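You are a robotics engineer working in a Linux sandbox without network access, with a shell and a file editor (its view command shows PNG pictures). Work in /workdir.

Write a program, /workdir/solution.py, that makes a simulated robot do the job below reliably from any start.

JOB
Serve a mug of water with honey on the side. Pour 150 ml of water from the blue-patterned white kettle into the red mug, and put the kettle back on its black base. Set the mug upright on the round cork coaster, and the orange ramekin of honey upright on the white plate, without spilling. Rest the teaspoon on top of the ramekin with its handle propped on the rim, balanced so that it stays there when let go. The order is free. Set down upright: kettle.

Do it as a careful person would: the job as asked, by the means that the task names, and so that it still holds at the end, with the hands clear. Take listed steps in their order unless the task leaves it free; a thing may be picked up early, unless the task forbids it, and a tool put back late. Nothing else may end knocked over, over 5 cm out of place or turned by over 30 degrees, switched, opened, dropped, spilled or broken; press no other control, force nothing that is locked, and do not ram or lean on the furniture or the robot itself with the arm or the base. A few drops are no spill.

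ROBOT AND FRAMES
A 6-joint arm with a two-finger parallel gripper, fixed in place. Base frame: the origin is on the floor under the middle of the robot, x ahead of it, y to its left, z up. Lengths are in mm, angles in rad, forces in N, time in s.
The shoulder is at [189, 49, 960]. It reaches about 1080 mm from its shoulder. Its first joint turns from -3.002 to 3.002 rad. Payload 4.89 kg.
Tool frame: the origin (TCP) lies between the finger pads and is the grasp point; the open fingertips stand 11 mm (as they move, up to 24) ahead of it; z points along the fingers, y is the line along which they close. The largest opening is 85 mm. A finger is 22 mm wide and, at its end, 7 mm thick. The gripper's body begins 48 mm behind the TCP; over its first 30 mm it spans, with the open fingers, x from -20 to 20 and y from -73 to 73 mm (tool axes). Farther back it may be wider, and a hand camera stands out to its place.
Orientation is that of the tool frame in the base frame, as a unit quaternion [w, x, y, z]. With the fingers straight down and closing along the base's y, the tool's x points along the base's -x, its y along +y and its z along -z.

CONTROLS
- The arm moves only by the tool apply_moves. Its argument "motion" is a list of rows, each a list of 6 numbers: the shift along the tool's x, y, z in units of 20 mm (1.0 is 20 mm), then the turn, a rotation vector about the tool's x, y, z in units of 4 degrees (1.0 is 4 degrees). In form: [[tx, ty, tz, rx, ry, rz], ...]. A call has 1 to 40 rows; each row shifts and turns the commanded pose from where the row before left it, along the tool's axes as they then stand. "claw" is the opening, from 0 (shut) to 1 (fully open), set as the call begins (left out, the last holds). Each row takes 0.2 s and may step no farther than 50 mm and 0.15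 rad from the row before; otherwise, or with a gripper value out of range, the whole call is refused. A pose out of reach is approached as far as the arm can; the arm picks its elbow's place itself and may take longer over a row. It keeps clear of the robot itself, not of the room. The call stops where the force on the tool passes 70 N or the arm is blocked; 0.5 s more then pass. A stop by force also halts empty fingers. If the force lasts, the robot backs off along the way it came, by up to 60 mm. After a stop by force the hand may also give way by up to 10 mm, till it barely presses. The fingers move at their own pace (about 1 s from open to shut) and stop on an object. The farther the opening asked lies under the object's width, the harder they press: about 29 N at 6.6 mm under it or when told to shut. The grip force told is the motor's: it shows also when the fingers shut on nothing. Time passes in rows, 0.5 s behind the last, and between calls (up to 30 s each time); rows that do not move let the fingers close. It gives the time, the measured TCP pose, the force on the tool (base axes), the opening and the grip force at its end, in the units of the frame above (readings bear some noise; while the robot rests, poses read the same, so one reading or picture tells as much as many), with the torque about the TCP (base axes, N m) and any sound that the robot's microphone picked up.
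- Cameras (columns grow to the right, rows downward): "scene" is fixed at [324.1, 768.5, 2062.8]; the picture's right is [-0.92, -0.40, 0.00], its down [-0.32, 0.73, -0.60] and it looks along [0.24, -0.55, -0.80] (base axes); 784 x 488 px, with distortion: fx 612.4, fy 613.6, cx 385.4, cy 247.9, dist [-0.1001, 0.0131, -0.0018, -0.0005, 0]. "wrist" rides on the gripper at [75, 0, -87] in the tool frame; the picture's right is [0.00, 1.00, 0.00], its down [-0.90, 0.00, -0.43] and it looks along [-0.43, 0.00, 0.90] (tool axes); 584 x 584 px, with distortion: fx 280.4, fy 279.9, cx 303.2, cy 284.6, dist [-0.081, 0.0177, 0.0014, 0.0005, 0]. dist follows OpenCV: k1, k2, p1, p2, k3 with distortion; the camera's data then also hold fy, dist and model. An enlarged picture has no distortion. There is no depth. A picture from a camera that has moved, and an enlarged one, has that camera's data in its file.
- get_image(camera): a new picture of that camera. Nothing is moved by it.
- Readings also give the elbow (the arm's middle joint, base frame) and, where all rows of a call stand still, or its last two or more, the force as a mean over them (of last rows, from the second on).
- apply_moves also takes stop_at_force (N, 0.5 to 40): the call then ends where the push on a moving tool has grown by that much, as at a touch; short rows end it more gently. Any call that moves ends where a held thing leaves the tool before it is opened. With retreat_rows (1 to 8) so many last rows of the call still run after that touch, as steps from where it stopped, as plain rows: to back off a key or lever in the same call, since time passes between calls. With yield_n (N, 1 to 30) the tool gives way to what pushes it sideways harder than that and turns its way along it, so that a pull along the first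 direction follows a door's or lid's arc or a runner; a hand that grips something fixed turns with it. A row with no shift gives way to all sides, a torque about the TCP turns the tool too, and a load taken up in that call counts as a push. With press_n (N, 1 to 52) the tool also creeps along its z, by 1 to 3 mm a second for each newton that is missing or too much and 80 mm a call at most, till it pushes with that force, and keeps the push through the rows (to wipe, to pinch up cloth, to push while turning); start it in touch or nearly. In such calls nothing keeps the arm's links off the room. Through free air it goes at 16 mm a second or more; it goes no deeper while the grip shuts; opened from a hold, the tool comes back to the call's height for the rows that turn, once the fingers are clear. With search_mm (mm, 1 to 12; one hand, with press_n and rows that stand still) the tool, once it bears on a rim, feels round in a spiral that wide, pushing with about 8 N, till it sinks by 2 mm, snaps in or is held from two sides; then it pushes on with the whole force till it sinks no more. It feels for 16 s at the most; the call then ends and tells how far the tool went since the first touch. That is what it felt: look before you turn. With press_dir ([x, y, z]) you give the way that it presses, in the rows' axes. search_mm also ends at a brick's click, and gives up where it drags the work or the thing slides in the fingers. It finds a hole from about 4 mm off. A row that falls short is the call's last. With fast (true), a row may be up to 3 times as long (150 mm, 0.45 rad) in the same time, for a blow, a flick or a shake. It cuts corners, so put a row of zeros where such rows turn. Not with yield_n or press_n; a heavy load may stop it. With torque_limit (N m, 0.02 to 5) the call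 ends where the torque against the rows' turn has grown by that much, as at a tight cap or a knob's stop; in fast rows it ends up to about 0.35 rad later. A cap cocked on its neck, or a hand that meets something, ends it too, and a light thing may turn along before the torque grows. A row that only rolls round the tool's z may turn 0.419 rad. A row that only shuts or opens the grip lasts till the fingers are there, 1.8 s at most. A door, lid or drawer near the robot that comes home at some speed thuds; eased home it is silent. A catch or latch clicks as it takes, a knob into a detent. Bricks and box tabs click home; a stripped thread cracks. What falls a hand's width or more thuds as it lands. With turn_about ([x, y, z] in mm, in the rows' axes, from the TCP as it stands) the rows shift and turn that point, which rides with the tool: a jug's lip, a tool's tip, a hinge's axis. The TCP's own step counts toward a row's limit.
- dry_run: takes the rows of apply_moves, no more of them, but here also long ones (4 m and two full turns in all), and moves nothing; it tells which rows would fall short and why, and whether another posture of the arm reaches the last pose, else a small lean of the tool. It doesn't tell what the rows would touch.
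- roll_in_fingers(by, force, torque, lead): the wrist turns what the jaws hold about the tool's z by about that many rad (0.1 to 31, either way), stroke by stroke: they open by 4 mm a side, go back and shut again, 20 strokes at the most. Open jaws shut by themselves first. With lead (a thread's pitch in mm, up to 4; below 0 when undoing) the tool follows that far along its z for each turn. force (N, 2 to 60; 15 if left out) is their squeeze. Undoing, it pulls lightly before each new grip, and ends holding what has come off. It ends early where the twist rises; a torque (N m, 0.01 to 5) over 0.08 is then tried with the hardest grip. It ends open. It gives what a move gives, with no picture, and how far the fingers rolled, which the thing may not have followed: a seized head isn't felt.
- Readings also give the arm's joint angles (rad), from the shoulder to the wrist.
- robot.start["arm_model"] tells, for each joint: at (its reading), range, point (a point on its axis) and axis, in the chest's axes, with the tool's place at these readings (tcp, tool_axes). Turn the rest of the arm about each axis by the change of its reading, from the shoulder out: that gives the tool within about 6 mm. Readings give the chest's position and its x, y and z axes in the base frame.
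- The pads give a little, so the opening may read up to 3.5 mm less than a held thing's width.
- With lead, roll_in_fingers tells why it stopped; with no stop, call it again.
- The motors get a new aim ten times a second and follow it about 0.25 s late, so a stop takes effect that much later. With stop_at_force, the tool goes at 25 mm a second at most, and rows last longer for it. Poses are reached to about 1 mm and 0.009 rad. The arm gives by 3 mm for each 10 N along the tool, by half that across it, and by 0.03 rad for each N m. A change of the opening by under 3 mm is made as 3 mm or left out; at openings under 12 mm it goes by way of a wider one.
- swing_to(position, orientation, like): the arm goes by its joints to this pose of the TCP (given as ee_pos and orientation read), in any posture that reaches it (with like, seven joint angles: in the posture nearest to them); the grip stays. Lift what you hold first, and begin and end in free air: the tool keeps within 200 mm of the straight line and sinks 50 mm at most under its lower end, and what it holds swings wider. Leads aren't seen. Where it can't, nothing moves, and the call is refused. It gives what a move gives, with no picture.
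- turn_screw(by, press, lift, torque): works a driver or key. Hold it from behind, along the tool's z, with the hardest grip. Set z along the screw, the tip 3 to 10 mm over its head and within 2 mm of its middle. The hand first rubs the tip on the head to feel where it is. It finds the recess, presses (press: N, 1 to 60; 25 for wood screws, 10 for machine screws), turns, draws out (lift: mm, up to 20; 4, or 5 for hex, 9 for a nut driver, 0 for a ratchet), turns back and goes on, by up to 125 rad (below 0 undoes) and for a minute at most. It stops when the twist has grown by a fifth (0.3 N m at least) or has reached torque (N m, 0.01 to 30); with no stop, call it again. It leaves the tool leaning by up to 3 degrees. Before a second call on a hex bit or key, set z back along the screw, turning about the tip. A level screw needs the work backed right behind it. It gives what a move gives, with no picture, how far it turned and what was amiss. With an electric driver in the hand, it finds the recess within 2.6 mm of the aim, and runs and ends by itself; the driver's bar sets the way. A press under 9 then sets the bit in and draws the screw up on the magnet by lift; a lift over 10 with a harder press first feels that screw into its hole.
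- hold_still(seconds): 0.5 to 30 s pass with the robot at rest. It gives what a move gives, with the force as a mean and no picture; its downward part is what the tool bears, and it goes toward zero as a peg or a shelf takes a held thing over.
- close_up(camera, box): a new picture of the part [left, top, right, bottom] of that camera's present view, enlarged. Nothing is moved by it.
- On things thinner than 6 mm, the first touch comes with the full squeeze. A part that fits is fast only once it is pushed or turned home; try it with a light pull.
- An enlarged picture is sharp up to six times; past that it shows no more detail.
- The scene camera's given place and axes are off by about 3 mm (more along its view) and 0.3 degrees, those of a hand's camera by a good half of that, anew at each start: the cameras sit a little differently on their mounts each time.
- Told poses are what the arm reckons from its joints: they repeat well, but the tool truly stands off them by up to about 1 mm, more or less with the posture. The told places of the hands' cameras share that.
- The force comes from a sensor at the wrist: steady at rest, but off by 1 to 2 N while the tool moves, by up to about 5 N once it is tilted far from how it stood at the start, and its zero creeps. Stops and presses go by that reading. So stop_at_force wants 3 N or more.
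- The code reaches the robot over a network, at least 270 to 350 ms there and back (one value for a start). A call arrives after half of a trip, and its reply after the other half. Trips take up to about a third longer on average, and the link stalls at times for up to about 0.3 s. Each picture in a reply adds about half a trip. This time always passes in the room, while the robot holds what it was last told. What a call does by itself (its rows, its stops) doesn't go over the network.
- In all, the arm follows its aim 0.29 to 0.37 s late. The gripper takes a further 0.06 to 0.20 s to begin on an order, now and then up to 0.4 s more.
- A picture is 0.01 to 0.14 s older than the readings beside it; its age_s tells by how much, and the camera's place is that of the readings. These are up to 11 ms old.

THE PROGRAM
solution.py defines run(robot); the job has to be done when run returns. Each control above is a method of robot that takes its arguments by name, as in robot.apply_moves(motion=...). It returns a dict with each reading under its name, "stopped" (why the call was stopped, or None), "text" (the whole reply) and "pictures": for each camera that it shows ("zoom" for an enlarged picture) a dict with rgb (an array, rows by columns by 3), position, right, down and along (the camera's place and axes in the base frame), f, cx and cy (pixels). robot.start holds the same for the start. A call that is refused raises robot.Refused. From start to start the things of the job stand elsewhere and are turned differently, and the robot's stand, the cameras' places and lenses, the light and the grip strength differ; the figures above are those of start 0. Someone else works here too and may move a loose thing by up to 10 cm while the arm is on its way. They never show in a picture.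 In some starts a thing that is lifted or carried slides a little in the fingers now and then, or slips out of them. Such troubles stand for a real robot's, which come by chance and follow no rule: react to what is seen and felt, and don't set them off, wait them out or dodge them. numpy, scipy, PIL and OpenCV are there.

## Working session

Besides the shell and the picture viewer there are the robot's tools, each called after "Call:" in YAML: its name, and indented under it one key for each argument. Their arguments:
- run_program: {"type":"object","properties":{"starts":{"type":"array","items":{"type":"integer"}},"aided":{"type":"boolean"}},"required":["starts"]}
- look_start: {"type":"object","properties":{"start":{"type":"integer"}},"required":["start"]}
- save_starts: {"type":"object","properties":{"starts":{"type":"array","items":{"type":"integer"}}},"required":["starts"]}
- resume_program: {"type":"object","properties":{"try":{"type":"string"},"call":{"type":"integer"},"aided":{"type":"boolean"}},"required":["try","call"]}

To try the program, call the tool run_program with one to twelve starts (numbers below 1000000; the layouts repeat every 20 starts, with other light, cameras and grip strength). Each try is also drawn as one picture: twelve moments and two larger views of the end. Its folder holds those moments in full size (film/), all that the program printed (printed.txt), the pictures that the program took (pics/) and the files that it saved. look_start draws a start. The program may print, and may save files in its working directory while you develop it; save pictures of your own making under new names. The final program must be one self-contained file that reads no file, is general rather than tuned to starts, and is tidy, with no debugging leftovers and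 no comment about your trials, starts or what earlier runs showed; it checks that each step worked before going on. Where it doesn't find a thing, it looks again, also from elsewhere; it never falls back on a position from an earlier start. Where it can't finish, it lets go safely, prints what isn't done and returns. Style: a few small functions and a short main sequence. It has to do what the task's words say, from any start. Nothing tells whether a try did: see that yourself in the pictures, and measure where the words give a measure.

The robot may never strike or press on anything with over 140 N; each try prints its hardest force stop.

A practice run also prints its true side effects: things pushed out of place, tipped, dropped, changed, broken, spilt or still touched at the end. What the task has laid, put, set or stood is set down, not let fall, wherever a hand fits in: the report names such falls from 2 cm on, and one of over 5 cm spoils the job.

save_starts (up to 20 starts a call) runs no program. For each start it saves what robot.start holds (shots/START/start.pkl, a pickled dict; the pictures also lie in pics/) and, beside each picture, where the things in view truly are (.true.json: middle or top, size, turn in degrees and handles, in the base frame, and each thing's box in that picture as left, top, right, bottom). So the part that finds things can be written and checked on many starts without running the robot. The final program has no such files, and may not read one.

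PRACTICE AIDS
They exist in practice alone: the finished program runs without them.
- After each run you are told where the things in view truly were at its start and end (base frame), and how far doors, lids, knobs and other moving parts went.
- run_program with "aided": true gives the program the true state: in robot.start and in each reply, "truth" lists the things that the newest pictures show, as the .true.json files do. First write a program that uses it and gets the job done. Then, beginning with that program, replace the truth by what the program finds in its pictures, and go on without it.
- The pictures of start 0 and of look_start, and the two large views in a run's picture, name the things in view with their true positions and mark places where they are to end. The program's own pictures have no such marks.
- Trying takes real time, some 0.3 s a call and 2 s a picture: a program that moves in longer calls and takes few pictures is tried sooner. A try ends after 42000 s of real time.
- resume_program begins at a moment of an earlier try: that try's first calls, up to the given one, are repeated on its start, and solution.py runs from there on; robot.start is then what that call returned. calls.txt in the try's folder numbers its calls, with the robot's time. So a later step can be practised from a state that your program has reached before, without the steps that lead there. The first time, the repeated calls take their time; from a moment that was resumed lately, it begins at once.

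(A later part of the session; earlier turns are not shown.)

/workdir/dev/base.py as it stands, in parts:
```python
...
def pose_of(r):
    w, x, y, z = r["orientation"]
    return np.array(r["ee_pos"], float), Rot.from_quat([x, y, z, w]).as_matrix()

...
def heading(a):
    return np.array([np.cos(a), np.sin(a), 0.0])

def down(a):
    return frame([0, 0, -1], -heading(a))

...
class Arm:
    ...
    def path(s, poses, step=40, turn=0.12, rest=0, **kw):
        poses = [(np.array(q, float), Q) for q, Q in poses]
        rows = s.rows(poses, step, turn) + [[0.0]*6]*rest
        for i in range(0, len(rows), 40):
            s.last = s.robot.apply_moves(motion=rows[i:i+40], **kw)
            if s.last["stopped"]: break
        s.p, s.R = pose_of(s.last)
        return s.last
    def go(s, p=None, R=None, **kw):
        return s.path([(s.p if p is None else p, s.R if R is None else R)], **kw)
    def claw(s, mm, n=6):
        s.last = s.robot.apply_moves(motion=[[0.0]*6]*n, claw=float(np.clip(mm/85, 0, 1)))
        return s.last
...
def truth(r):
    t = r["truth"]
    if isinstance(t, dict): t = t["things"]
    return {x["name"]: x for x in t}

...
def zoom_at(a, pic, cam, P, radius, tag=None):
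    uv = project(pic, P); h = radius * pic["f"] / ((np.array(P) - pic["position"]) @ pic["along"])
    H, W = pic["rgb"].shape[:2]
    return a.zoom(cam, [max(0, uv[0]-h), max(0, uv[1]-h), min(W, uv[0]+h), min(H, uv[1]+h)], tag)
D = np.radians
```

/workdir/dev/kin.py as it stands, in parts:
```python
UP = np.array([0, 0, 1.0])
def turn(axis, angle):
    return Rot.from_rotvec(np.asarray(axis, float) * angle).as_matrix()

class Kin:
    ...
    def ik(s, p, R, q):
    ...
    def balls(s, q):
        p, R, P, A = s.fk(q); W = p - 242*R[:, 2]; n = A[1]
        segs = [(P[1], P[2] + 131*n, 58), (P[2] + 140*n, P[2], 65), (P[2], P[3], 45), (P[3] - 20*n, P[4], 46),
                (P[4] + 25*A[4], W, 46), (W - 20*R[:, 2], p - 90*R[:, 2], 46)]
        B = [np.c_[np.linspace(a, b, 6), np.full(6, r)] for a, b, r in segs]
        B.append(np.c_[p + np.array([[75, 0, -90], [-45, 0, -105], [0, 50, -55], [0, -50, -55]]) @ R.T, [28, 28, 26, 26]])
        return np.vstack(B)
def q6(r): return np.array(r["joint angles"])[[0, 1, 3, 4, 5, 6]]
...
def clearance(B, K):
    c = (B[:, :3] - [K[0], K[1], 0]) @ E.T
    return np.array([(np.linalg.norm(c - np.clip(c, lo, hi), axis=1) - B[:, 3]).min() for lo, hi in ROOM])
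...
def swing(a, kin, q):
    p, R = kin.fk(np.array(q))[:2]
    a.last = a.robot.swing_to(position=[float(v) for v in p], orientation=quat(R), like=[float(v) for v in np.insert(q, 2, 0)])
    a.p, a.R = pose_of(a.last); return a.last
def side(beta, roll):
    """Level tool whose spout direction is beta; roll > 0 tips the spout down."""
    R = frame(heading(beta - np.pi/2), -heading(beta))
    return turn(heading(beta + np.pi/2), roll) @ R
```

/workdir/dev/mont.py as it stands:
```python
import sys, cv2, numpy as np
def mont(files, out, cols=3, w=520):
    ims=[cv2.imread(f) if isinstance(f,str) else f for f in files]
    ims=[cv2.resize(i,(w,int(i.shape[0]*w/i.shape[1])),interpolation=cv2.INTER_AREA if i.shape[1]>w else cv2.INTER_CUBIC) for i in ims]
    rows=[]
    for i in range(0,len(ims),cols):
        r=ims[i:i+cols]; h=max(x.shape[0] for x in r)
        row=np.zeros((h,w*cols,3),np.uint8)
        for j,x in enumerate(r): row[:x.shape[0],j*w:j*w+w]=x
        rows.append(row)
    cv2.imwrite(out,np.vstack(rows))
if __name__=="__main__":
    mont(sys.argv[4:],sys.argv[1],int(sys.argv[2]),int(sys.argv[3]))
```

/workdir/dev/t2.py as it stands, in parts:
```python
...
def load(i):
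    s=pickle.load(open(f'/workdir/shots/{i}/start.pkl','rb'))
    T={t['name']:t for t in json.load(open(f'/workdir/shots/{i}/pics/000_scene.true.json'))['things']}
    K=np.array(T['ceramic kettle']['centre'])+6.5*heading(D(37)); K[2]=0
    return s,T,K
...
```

View /workdir/tmp/m.png

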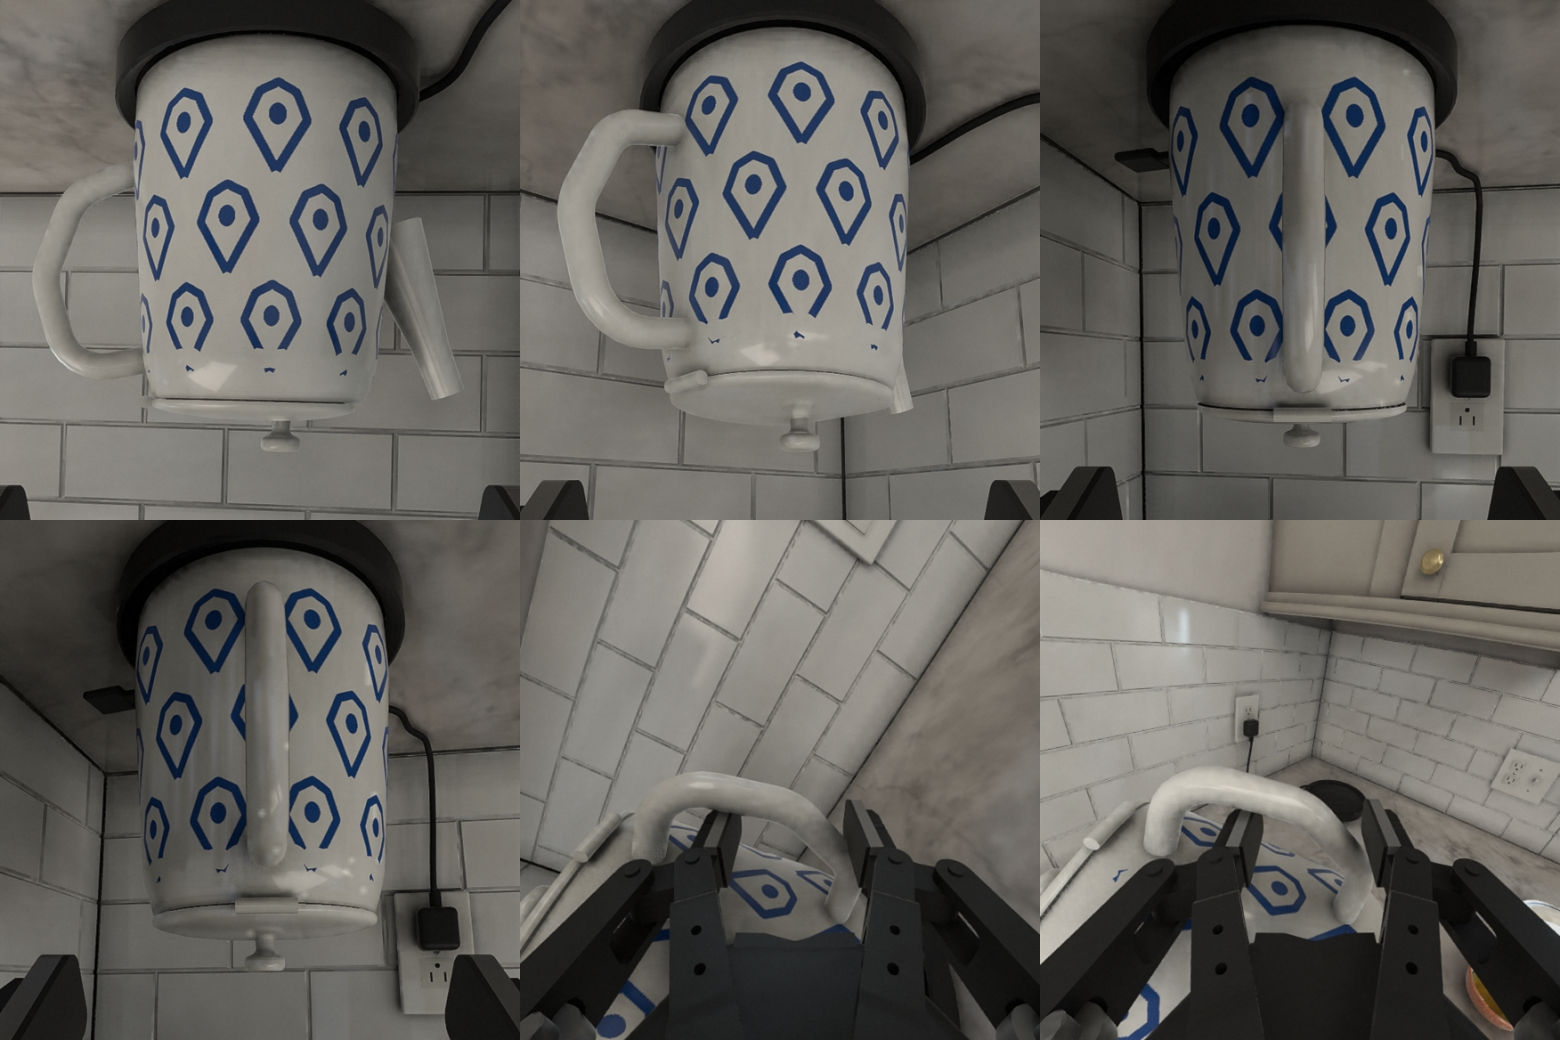

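View /workdir/runs/008_start0/film/10_195s.png

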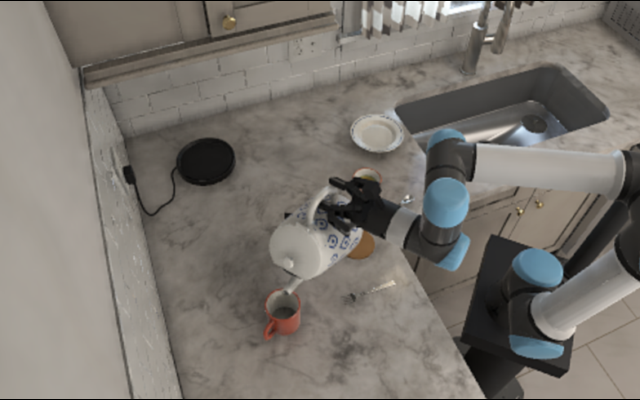

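```bash
cd /workdir; cat > dev/e8.py <<'EOF'

def run(robot):
    np.set_printoptions(suppress=True, precision=1)
    a = Arm(robot); kin = Kin(robot.start); T = truth(robot.start); sc = robot.start["pictures"]["scene"]
    beta = D(37); u = heading(beta); t = heading(beta - np.pi/2)
    K = np.array(T["ceramic kettle"]["centre"]) + 6.5*u; K[2] = 0
    M = np.array(T["mug"]["centre"]) - 19.5*heading(D(T["mug"]["yaw"])); M[2] = 0
    n = [0]; state = {}
    def show(tag, pic=False, s=1):
        r = robot.hold_still(seconds=s); p, R = pose_of(r); roll = np.degrees(np.arctan2(R[2, 0], -R[2, 1]))
        print(tag, r["time"], "roll %.2f pitch %.1f" % (roll, np.degrees(np.arcsin(R[2, 2]))), r["mean force"], r["ft_torque"], r["finger_gap"], r["finger_force"], [l for l in r["text"].split("\n") if "sound" in l or "hear" in l or "hardest" in l])
        if pic:
            r2 = robot.get_image(camera="wrist"); pickle.dump(r2, open(f"h{n[0]}.pkl", "wb")); n[0] += 1; k = truth(r2).get("ceramic kettle")
            if k:
                c, h = np.array(k["centre"]), np.array(k["handles"][0]); v = c - h; uu = heading(np.arctan2(v[1], v[0])); tt = np.cross(uu, UP)
                if uu @ np.cross(UP, R[:, 2]) < 0: uu, tt = -uu, -tt
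                th = -np.arctan2(v[2], v @ uu) - np.arctan2(26, 119.1); d = turn(-tt, -th) @ (p - h)
                state.update(phi=roll - np.degrees(th), s=d @ uu - 125.6, z=d[2] + 1046, d=d @ tt, th=np.degrees(th))
                print("      tilt %.1f/%d" % (np.degrees(th), k["tilt"]), "dyaw %.1f" % np.degrees(np.arcsin(uu @ R[:, 2])), {k: round(float(v), 1) for k, v in state.items()})
        return r["mean force"][2]
    a.go([560, -50, 1130], down(0), claw=42/85)
    q = q6(a.last); q[3] -= np.pi/2; q[4] = -0.5; q[5] = 0.8
    swing(a, kin, q)
    def at(s, z, d, roll): return K + s*u + z*UP + d*t, side(beta, D(roll))
    S, Z, DD, PHI = -117.5, 1005, -10, 48
    a.path([at(S, 1130, -100, PHI), at(S, Z, -50, PHI)])
    a.go(*at(S, Z, DD, PHI), step=10); show("in", True)
    a.claw(0, 8); show("shut", True)
    a.go(*at(S, Z + 12, DD, PHI), step=3); show("up12", True)
    a.go(*at(S, Z + 30, DD, PHI), step=4); show("up30", True)
    def held(lip, beta, th):
        u = heading(beta); t = heading(beta - np.pi/2); Q = turn(-t, th)
        return np.array(lip) + Q @ ((state["s"] - 125)*u + (state["z"] - 1099)*UP + state["d"]*t), side(beta, D(state["phi"]) + th)
    a.go(*held(K + 125*u + 1140*UP, beta, 0), step=6, turn=0.04); show("level", True)
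    if abs(state["th"]) > 12:
        a.go(*held(K + 125*u + 1140*UP, beta, 0), step=6, turn=0.04); show("level2", True)
        if abs(state["th"]) > 12: return
    a.go(*held(K + 125*u + 1220*UP, beta, 0), step=15)
    beta = D(80); u = heading(beta)
    a.path([held(K + [-90, 100, 1225], D(50), 0), held(M - 12*u + 1225*UP, beta, 0)], step=20, turn=0.05)
    def lip(th): return M - 12*u + UP*(915 + max(108, 168*np.cos(th) - 48*np.sin(th) + 50, 93 + 15 + 28*np.tan(D(75) - th)))
    show(0, True)
    for ths in ((10, 20, 30), (40, 45), (50, 55), (60,)):
        a.path([held(lip(D(t)), beta, D(t)) for t in ths], step=15, turn=0.05); w0 = show(ths[-1], True)
    th = 60; total = 0
    while th < 90 and total < 1.2:
        th += 2
        a.go(*held(lip(D(th)), beta, D(th)), step=10, turn=0.03)
        w1 = show(th, th % 4 == 0, 0.5); w = show(th); zoom_at(a, sc, "scene", M + 1030*UP, 100)
        total = w - w0
        if w - w1 > 0.06:
            for i in range(8):
                w1, w = w, show(th); total = w - w0
                if total > 1.3 or w - w1 < 0.02: break
    a.path([held(lip(D(t)), beta, D(t)) for t in (th-5, 60)], step=15, turn=0.05); show(60, True, 2)
    for ths in ((50, 45), (40, 30), (20, 10, 0)):
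        a.path([held(lip(D(t)), beta, D(t)) for t in ths], step=15, turn=0.05); show(ths[-1], True)
    zoom_at(a, sc, "scene", M + 1010*UP, 100)
EOF
cat dev/base.py dev/kin.py dev/e8.py > solution.py
cat > tmp/chk.py <<'EOF'
import sys; sys.path.insert(0,'.')
from solution import *
st=pickle.load(open('shots/0/start.pkl','rb')); kin=Kin(st)
beta=D(37);u=heading(beta);t=heading(beta-np.pi/2);K=np.array([1028,-40,0])+6.5*u
q=kin.ik(np.array([560,-50,1130.]),down(0),kin.at); q[3]-=np.pi/2;q[4]=-.5;q[5]=.8
for z,d in ((1130,-100),(1005,-50),(1005,-10)):
    q=kin.ik(K-117.5*u+z*UP+d*t,side(beta,D(48)),q); print(q.round(2),clearance(kin.balls(q),K).round())
EOF
python3 tmp/chk.py
```

```text
[ 0.05  0.75  0.92  0.1  -2.54  0.73] [132. 245. 344. 394. 537.  97. 154.]
[-0.01  0.89  1.    0.32 -2.49  0.73] [217. 252. 294. 362. 522.  29.  29.]
[-0.05  0.94  0.9   0.27 -2.44  0.73] [208. 258. 255. 328. 508.  29.  29.]
```

Call:
run_program:
  starts: [0]
  aided: true

```text
start 0: the program ran to its end; ended at 142 s after 90 calls; force stops 0; side effects: teaspoon lies in ramekin, not on its rim; kettle is still touched; picture: runs/009_start0/film.png
truly, at the start (base frame, mm): ceramic kettle middle [1028.0, -40.0, 1020.0], turned -143.0 degrees; mug middle [597.0, 351.0, 962.0], turned 81.0 degrees; cork coaster middle [509.0, 55.0, 918.0], turned 27.0 degrees; ramekin middle [555.0, -141.0, 936.0], turned -142.0 degrees; side plate middle [594.0, -349.0, 927.0], turned 59.0 degrees; teaspoon middle [453.0, -101.0, 919.0], turned 147.0 degrees; faucet spout middle [358.0, -722.0, 1248.0], turned to 0.0 degrees (shut -35.0, open 70.0)
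truly, at the end (base frame, mm): ceramic kettle middle [571.0, 191.0, 1038.0], turned -102.0 degrees; mug middle [597.0, 351.0, 962.0], turned 81.0 degrees; kettle base top [1034.0, -35.0, 932.0], turned -135.0 degrees; cork coaster middle [509.0, 55.0, 918.0], turned 27.0 degrees; ramekin middle [555.0, -141.0, 936.0], turned -142.0 degrees; side plate middle [594.0, -349.0, 927.0], turned 59.0 degrees; teaspoon middle [453.0, -101.0, 919.0], turned 147.0 degrees; kettle lid middle [578.0, 209.0, 1129.0], turned to -0.0 degrees (shut 0.0, open 82.0); cake fork middle [431.0, 177.0, 919.0], turned -45.0 degrees; kettle switch middle [678.0, 197.0, 963.0], turned to -0.0 degrees (shut 0.0, open 14.0)
truly, parts that move: faucet spout turns from -35 (shut) to 70 (open) degrees: 0 at the start, 0 to 0 on the way, 0 at the end; kettle lid turns from 0 (shut) to 82 (open) degrees: -0 at the start, -0 to -0 on the way, -0 at the end; sink light switch turns from 0 (shut) to 40 (open) degrees: 40 at the start, 40 to 40 on the way, 40 at the end; kettle switch turns from 0 (shut) to 14 (open) degrees: -0 at the start, -0 to -0 on the way, -0 at the end
ll 90.88 pitch 0.2 [1.28, 2.44, -15.16] [-0.74, 0.09, -0.37] 28.1 28.8 []
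66 78.3 roll 96.28 pitch -0.1 [1.04, 2.46, -15.15] [-0.69, 0.1, -0.35] 25.9 28.9 []
66 80.2 roll 96.28 pitch -0.1 [1.05, 2.45, -15.12] [-0.7, 0.08, -0.34] 25.9 29.0 []
68 83.4 roll 98.23 pitch -0.0 [1.07, 2.21, -15.12] [-0.69, 0.1, -0.3] 25.2 28.7 []
      tilt 63.8/64 dyaw -2.0 {'phi': 34.5, 's': -108.4, 'z': 997.5, 'd': -12.2, 'th': 63.8}
68 85.7 roll 98.23 pitch -0.0 [1.08, 2.22, -15.15] [-0.69, 0.14, -0.29] 25.2 28.8 []
70 89.3 roll 104.36 pitch -0.1 [1.09, 2.16, -15.19] [-0.64, 0.02, -0.3] 22.9 28.8 []
70 91.2 roll 104.36 pitch -0.1 [1.11, 2.17, -15.19] [-0.64, 0.06, -0.29] 22.9 28.5 []
72 94.4 roll 106.56 pitch 0.2 [1.15, 2.39, -15.37] [-0.58, 0.1, -0.32] 22.6 28.9 []
      tilt 68.6/68 dyaw -1.1 {'phi': 38.0, 's': -108.0, 'z': 996.1, 'd': -11.8, 'th': 68.6}
72 96.7 roll 106.56 pitch 0.2 [1.14, 2.4, -15.34] [-0.58, 0.08, -0.32] 22.6 29.0 []
74 100.6 roll 112.25 pitch 0.2 [1.06, 2.24, -14.97] [-0.47, 0.0, -0.34] 21.8 28.6 []
74 102.4 roll 112.25 pitch 0.2 [1.07, 2.25, -14.86] [-0.46, 0.03, -0.28] 21.8 29.2 []
74 104.8 roll 112.25 pitch 0.2 [1.03, 2.25, -14.77] [-0.46, 0.01, -0.3] 21.8 28.6 []
74 106.6 roll 112.25 pitch 0.2 [1.02, 2.24, -14.75] [-0.46, 0.02, -0.27] 21.8 28.8 []
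76 109.5 roll 113.75 pitch -0.0 [1.03, 2.27, -14.67] [-0.43, 0.03, -0.29] 21.8 28.6 []
      tilt 74.8/75 dyaw -0.3 {'phi': 38.9, 's': -108.2, 'z': 995.9, 'd': -11.1, 'th': 74.8}
76 111.8 roll 113.75 pitch -0.0 [1.05, 2.24, -14.63] [-0.42, 0.0, -0.33] 21.8 28.5 []
78 115.0 roll 116.82 pitch 0.1 [1.11, 2.35, -14.23] [-0.35, 0.05, -0.28] 21.5 28.3 []
78 116.9 roll 116.82 pitch 0.1 [1.08, 2.31, -14.08] [-0.34, 0.02, -0.3] 21.5 28.8 []
78 119.2 roll 116.82 pitch 0.1 [1.04, 2.28, -13.98] [-0.34, 0.04, -0.29] 21.5 29.2 []
60 124.7 roll 99.11 pitch 0.2 [1.06, 2.64, -13.78] [-0.72, 0.12, -0.35] 21.5 28.9 []
      tilt 59.6/60 dyaw -0.9 {'phi': 39.5, 's': -108.4, 'z': 996.4, 'd': -11.1, 'th': 59.6}
45 129.5 roll 84.12 pitch 0.2 [0.94, 2.49, -13.62] [-0.98, 0.15, -0.34] 21.8 28.8 []
      tilt 46.2/46 dyaw 0.1 {'phi': 37.9, 's': -108.2, 'z': 995.3, 'd': -10.9, 'th': 46.2}
30 134.2 roll 67.66 pitch -0.2 [1.22, 2.22, -13.45] [-0.98, 0.17, -0.24] 27.8 29.1 []
      tilt 44.5/44 dyaw 0.5 {'phi': 23.2, 's': -105.4, 'z': 994.1, 'd': -10.9, 'th': 44.5}
0 141.0 roll 23.12 pitch -0.0 [1.25, 2.27, -13.59] [-1.25, 0.3, -0.28] 31.8 29.0 []
      tilt 9.5/10 dyaw 1.4 {'phi': 13.6, 's': -104.2, 'z': 993.6, 'd': -11.2, 'th': 9.5}
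```

```bash
cd /workdir; cat runs/009_start0/printed.txt | head -40; ls runs/009_start0/pics | grep png; Z=$(ls runs/009_start0/pics/*zoom.png | tail -6); python3 dev/mont.py tmp/m.png 3 520 $Z
```

```text
in 14.7 roll 47.87 pitch 0.1 [2.19, 1.95, -0.27] [-0.03, 0.02, -0.41] 41.4 0.0 []
      tilt 0.1/0 dyaw -0.2 {'phi': 47.7, 's': -117.8, 'z': 1004.7, 'd': -10.6, 'th': 0.1}
shut 20.0 roll 48.90 pitch 0.3 [5.15, 3.74, 2.28] [-0.45, 0.48, -0.36] 24.4 28.9 []
      tilt 0.1/0 dyaw 0.3 {'phi': 48.9, 's': -115.7, 'z': 1005.8, 'd': -10.0, 'th': 0.1}
up12 25.4 roll 48.98 pitch -0.1 [3.52, 2.56, -11.6] [-0.57, 0.76, -0.43] 25.5 28.8 []
      tilt 3.6/4 dyaw -0.8 {'phi': 45.3, 's': -116.3, 'z': 1005.5, 'd': -10.1, 'th': 3.6}
up30 29.7 roll 47.01 pitch -0.2 [2.91, 2.01, -12.21] [-0.63, 0.94, -0.38] 28.5 28.7 []
      tilt 10.1/10 dyaw -0.0 {'phi': 36.9, 's': -114.0, 'z': 1004.8, 'd': -10.5, 'th': 10.1}
level 34.0 roll 36.89 pitch -0.2 [2.38, 1.56, -14.55] [-0.85, 1.29, -0.36] 33.7 28.5 []
      tilt 11.5/11 dyaw 1.2 {'phi': 25.4, 's': -111.1, 'z': 1002.0, 'd': -10.0, 'th': 11.5}
0 45.2 roll 25.41 pitch -0.2 [1.39, 2.25, -15.06] [-1.46, 0.27, -0.3] 35.5 28.7 []
      tilt 3.5/3 dyaw 3.8 {'phi': 21.9, 's': -110.7, 'z': 1001.0, 'd': -10.0, 'th': 3.5}
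30 51.1 roll 51.17 pitch 0.4 [1.36, 2.51, -15.17] [-1.32, 0.26, -0.34] 35.5 28.8 []
      tilt 28.7/29 dyaw 1.5 {'phi': 22.5, 's': -110.7, 'z': 1001.3, 'd': -9.3, 'th': 28.7}
45 55.8 roll 67.31 pitch 0.1 [1.0, 2.06, -15.15] [-1.04, 0.21, -0.29] 35.5 28.7 []
      tilt 45.1/45 dyaw 1.5 {'phi': 22.3, 's': -110.6, 'z': 1001.1, 'd': -8.9, 'th': 45.1}
55 60.0 roll 77.70 pitch -0.0 [1.31, 2.04, -14.99] [-0.87, 0.12, -0.3] 34.0 28.5 []
      tilt 53.9/54 dyaw 0.7 {'phi': 23.8, 's': -110.1, 'z': 1000.7, 'd': -9.6, 'th': 53.9}
60 64.0 roll 84.39 pitch -0.1 [1.05, 2.04, -15.29] [-0.8, 0.13, -0.3] 31.1 28.4 []
      tilt 57.6/58 dyaw -0.6 {'phi': 26.8, 's': -109.2, 'z': 999.7, 'd': -10.8, 'th': 57.6}
62 67.4 roll 88.78 pitch -0.0 [1.1, 2.12, -15.0] [-0.75, 0.11, -0.3] 29.2 29.1 []
62 69.2 roll 88.78 pitch -0.0 [1.11, 2.11, -14.99] [-0.74, 0.14, -0.3] 29.2 28.9 []
64 72.4 roll 90.88 pitch 0.2 [1.29, 2.43, -15.12] [-0.74, 0.09, -0.37] 28.1 29.1 []
      tilt 60.7/61 dyaw -0.4 {'phi': 30.2, 's': -109.3, 'z': 998.3, 'd': -11.2, 'th': 60.7}
64 74.7 roll 90.88 pitch 0.2 [1.28, 2.44, -15.16] [-0.74, 0.09, -0.37] 28.1 28.8 []
66 78.3 roll 96.28 pitch -0.1 [1.04, 2.46, -15.15] [-0.69, 0.1, -0.35] 25.9 28.9 []
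66 80.2 roll 96.28 pitch -0.1 [1.05, 2.45, -15.12] [-0.7, 0.08, -0.34] 25.9 29.0 []
68 83.4 roll 98.23 pitch -0.0 [1.07, 2.21, -15.12] [-0.69, 0.1, -0.3] 25.2 28.7 []
      tilt 63.8/64 dyaw -2.0 {'phi': 34.5, 's': -108.4, 'z': 997.5, 'd': -12.2, 'th': 63.8}
68 85.7 roll 98.23 pitch -0.0 [1.08, 2.22, -15.15] [-0.69, 0.14, -0.29] 25.2 28.8 []
70 89.3 roll 104.36 pitch -0.1 [1.09, 2.16, -15.19] [-0.64, 0.02, -0.3] 22.9 28.8 []
70 91.2 roll 104.36 pitch -0.1 [1.11, 2.17, -15.19] [-0.64, 0.06, -0.29] 22.9 28.5 []
72 94.4 roll 106.56 pitch 0.2 [1.15, 2.39, -15.37] [-0.58, 0.1, -0.32] 22.6 28.9 []
      tilt 68.6/68 dyaw -1.1 {'phi': 38.0, 's': -108.0, 'z': 996.1, 'd': -11.8, 'th': 68.6}
72 96.7 roll 106.56 pitch 0.2 [1.14, 2.4, -15.34] [-0.58, 0.08, -0.32] 22.6 29.0 []
74 100.6 roll 112.25 pitch 0.2 [1.06, 2.24, -14.97] [-0.47, 0.0, -0.34] 21.8 28.6 []
74 102.4 roll 112.25 pitch 0.2 [1.07, 2.25, -14.86] [-0.46, 0.03, -0.28] 21.8 29.2 []
74 104.8 roll 112.25 pitch 0.2 [1.03, 2.25, -14.77] [-0.46, 0.01, -0.3] 21.8 28.6 []
74 106.6 roll 112.25 pitch 0.2 [1.02, 2.24, -14.75] [-0.46, 0.02, -0.27] 21.8 28.8 []
76 109.5 roll 113.75 pitch -0.0 [1.03, 2.27, -14.67] [-0.43, 0.03, -0.29] 21.8 28.6 []
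000_scene.png
000_wrist.png
008_wrist.png
012_wrist.png
016_wrist.png
020_wrist.png
023_wrist.png
029_wrist.png
033_wrist.png
037_wrist.png
040_wrist.png
044_wrist.png
049_zoom.png
053_wrist.png
055_zoom.png
060_zoom.png
064_wrist.png
066_zoom.png
071_zoom.png
075_wrist.png
077_zoom.png
082_zoom.png
088_wrist.png
090_zoom.png
095_zoom.png
100_wrist.png
104_wrist.png
107_wrist.png
111_wrist.png
112_zoom.png
```

View /workdir/tmp/m.png

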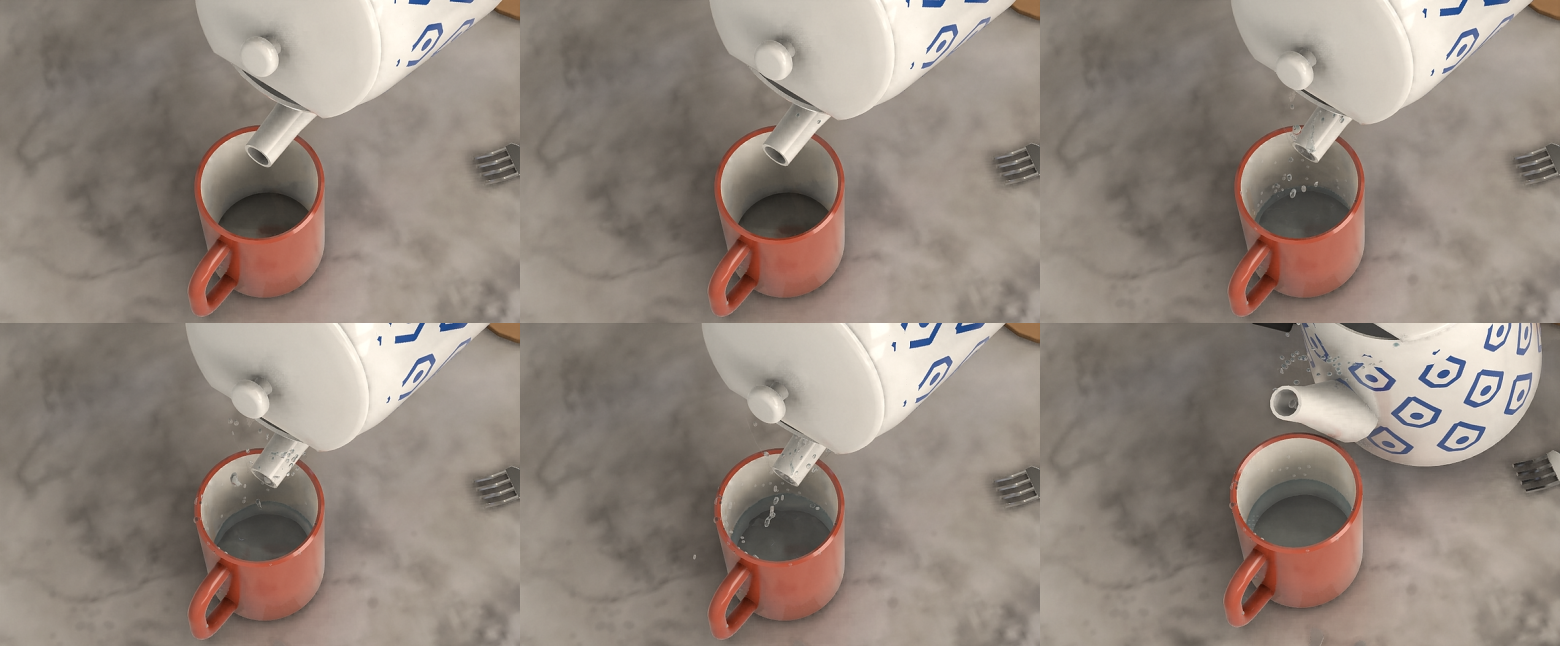

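```bash
cd /workdir; python3 dev/mont.py tmp/m.png 2 784 runs/009_start0/pics/082_zoom.png runs/009_start0/pics/090_zoom.png runs/009_start0/pics/095_zoom.png runs/009_start0/pics/112_zoom.png; python3 dev/mont.py tmp/m2.png 4 400 runs/009_start0/pics/0{08,12,20,29,40,64,88}_wrist.png runs/009_start0/pics/1{00,04,07,11}_wrist.png
```

```text
(no output)
```

View /workdir/tmp/m.png

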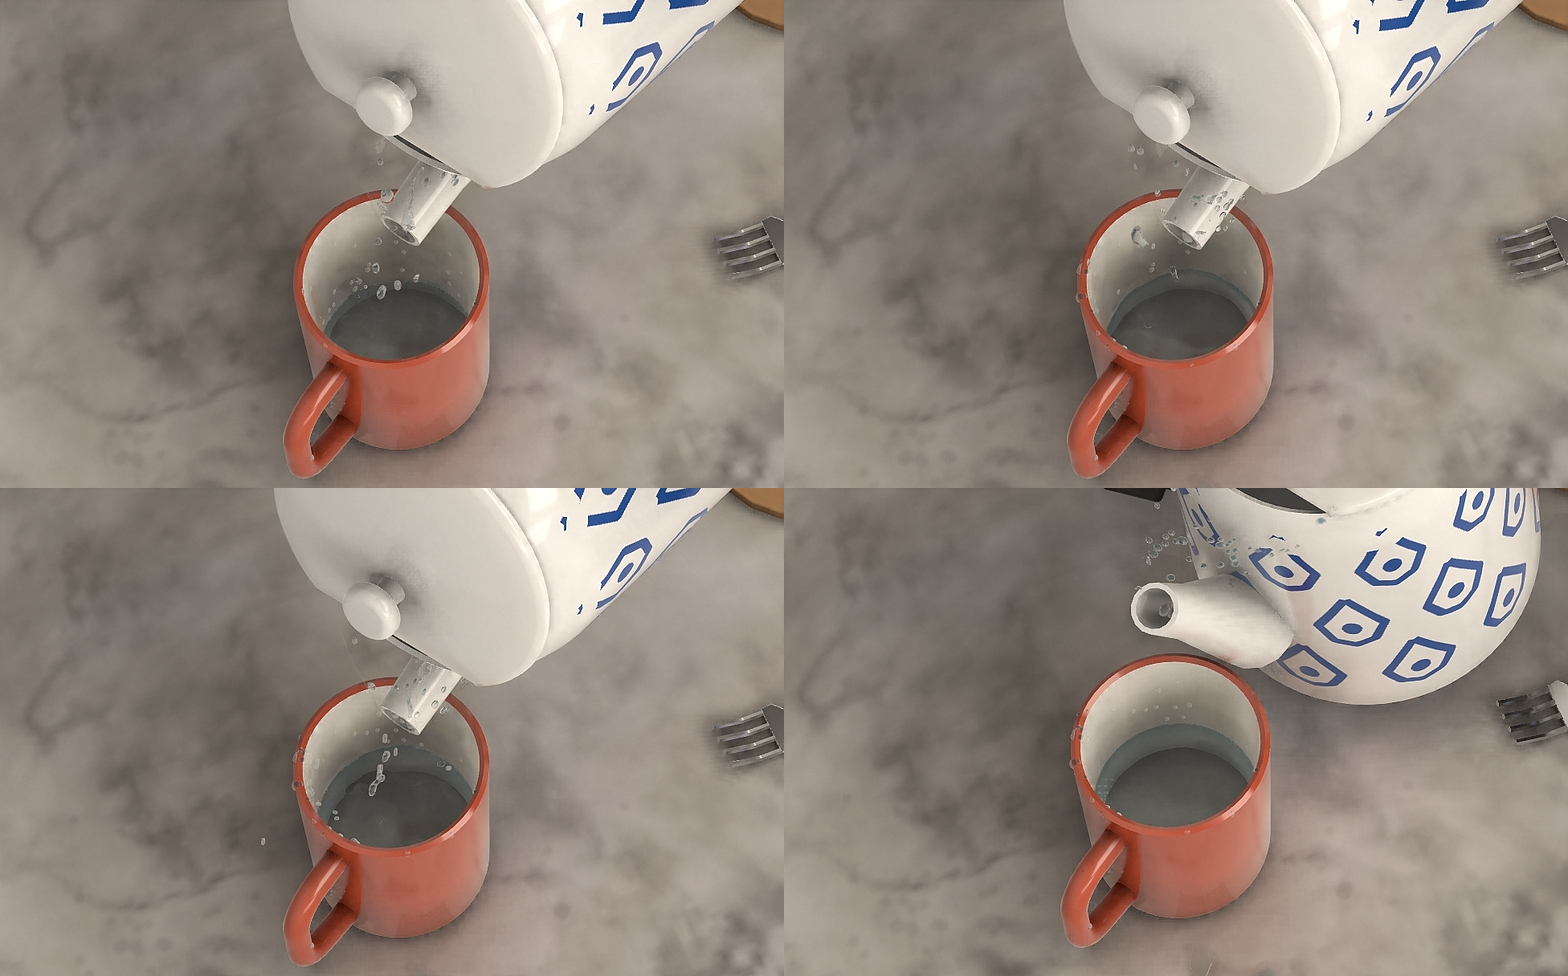

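View /workdir/tmp/m2.png

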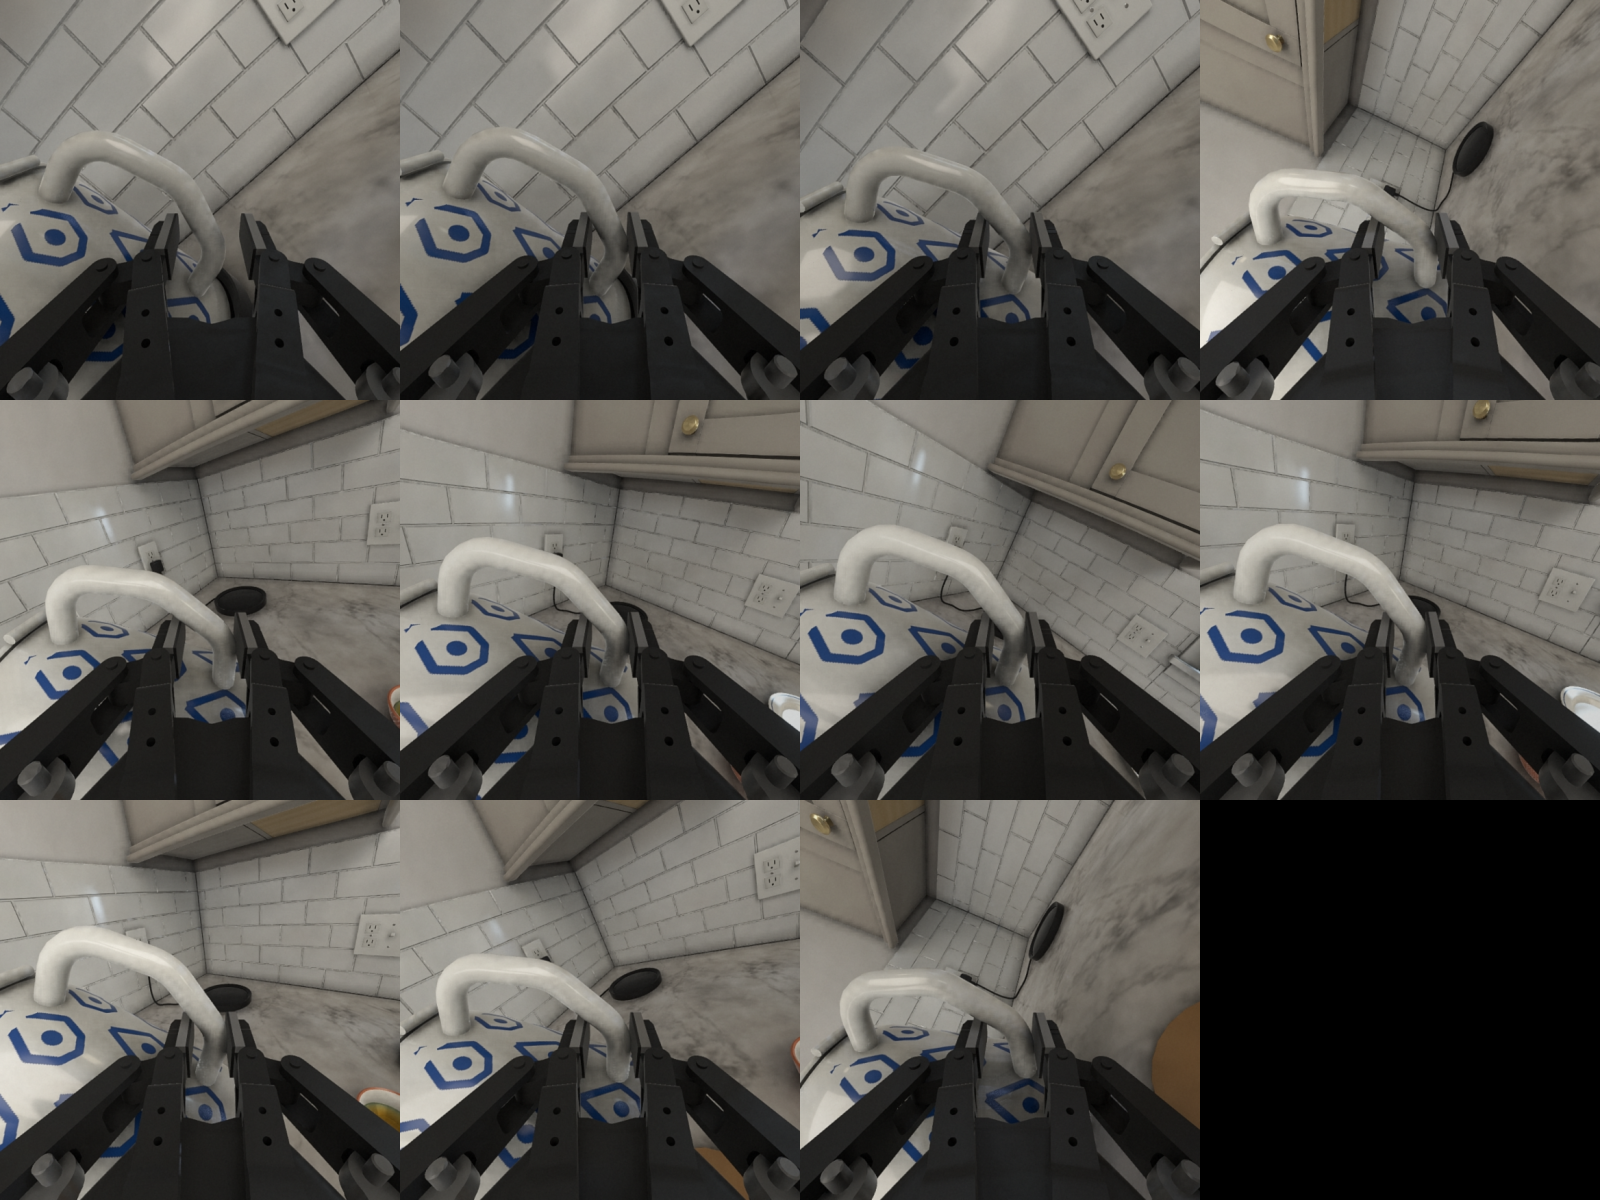

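```bash
cd /workdir; ls runs/002_start0 runs/002_start0/pics | grep -v json; python3 dev/mont.py tmp/m.png 4 490 $(for i in $(seq 0 19); do echo shots/$i/pics/000_scene.png; done); python3 - <<'EOF'
import pickle,numpy as np
np.set_printoptions(suppress=True,precision=2,linewidth=200)
for i in range(20):
    s=pickle.load(open(f'shots/{i}/start.pkl','rb')); p=s['pictures']['scene']; w=s['pictures']['wrist']
    print(i,np.round(p['position']),np.array(p['along']),round(p['f']),p['rgb'].shape,s['ee_pos'],round(w['f']),w['rgb'].shape, np.round(w['position']-np.array(s['ee_pos'])))
EOF
```

```text
runs/002_start0:
calls.txt
film
film.png
pics
printed.txt
solution.py
w_mug.pkl
w_over.pkl
w_ramekin.pkl
w_teaspoon.pkl
wz_mug.pkl
wz_ramekin.pkl
wz_teaspoon.pkl
z_cer.pkl
z_mug.pkl
z_ram.pkl
z_tea.pkl

runs/002_start0/pics:
000_scene.png
000_wrist.png
001_zoom.png
002_zoom.png
003_zoom.png
004_zoom.png
008_wrist.png
009_zoom.png
014_wrist.png
015_zoom.png
020_wrist.png
021_zoom.png
025_wrist.png
0 [ 324.  768. 2063.] [ 0.24 -0.55 -0.8 ] 612 (488, 784, 3) [330.5, -339.2, 1244.3] 280 (584, 584, 3) [-75.   0.  87.]
1 [ 121. -511. 1762.] [ 0.52  0.47 -0.72] 598 (488, 784, 3) [348.6, 171.1, 1336.4] 280 (584, 584, 3) [-75.   0.  87.]
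2 [ 352.  668. 1719.] [ 0.32 -0.66 -0.68] 546 (488, 784, 3) [351.6, 165.2, 1303.4] 280 (584, 584, 3) [-75.   0.  86.]
3 [ 208. -413. 1832.] [ 0.37  0.44 -0.82] 515 (488, 784, 3) [276.2, 272.2, 1298.1] 280 (584, 584, 3) [-75.  -0.  87.]
4 [ 526. -785. 1643.] [ 0.25  0.68 -0.69] 518 (488, 784, 3) [371.0, -114.3, 1308.0] 280 (584, 584, 3) [-75.   0.  86.]
5 [ 228.  849. 1962.] [ 0.39 -0.65 -0.65] 612 (488, 784, 3) [347.7, 171.9, 1347.7] 280 (584, 584, 3) [-75.   0.  86.]
6 [  15. -927. 1802.] [ 0.49  0.62 -0.61] 612 (488, 784, 3) [559.2, 29.6, 1219.2] 280 (584, 584, 3) [-75.   0.  87.]
7 [ 390.  514. 1748.] [ 0.34 -0.6  -0.72] 600 (488, 784, 3) [324.8, -329.8, 1261.2] 280 (584, 584, 3) [-75.   0.  87.]
8 [ 261. -609. 1804.] [ 0.32  0.48 -0.81] 507 (488, 784, 3) [463.3, 100.1, 1243.1] 280 (584, 584, 3) [-75.   0.  87.]
9 [ 595.  496. 1898.] [ 0.09 -0.45 -0.89] 437 (488, 784, 3) [317.4, -223.3, 1327.2] 280 (584, 584, 3) [-75.   0.  87.]
10 [ 328.  864. 1635.] [ 0.38 -0.74 -0.56] 612 (488, 784, 3) [340.1, 330.2, 1255.2] 280 (584, 584, 3) [-75.   0.  87.]
11 [ -71.  686. 1889.] [ 0.56 -0.53 -0.64] 612 (488, 784, 3) [439.1, -349.0, 1254.3] 280 (584, 584, 3) [-75.   0.  86.]
12 [ 635.  583. 1892.] [ 0.07 -0.58 -0.81] 515 (488, 784, 3) [459.7, -116.8, 1273.5] 280 (584, 584, 3) [-75.  -0.  87.]
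13 [ 486. -757. 1661.] [ 0.13  0.67 -0.73] 534 (488, 784, 3) [296.2, -251.2, 1267.5] 280 (584, 584, 3) [-75.  -0.  86.]
14 [ 312.  600. 1731.] [ 0.46 -0.59 -0.66] 612 (488, 784, 3) [379.4, -83.4, 1347.4] 280 (584, 584, 3) [-75.   0.  86.]
15 [ 315. -526. 1708.] [ 0.38  0.56 -0.73] 554 (488, 784, 3) [414.9, 229.4, 1272.3] 280 (584, 584, 3) [-75.  -0.  86.]
16 [ 359. -670. 1685.] [ 0.35  0.61 -0.71] 523 (488, 784, 3) [462.3, -106.6, 1270.3] 280 (584, 584, 3) [-75.   0.  86.]
17 [ 428.  665. 1664.] [ 0.25 -0.72 -0.64] 612 (488, 784, 3) [449.5, -151.7, 1239.9] 280 (584, 584, 3) [-75.   0.  87.]
18 [ 366. -523. 1806.] [ 0.26  0.46 -0.85] 463 (488, 784, 3) [518.9, 211.6, 1241.6] 280 (584, 584, 3) [-75.   0.  87.]
19 [ 318.  560. 1715.] [ 0.43 -0.59 -0.68] 611 (488, 784, 3) [382.6, -200.3, 1321.3] 280 (584, 584, 3) [-75.   0.  86.]
```

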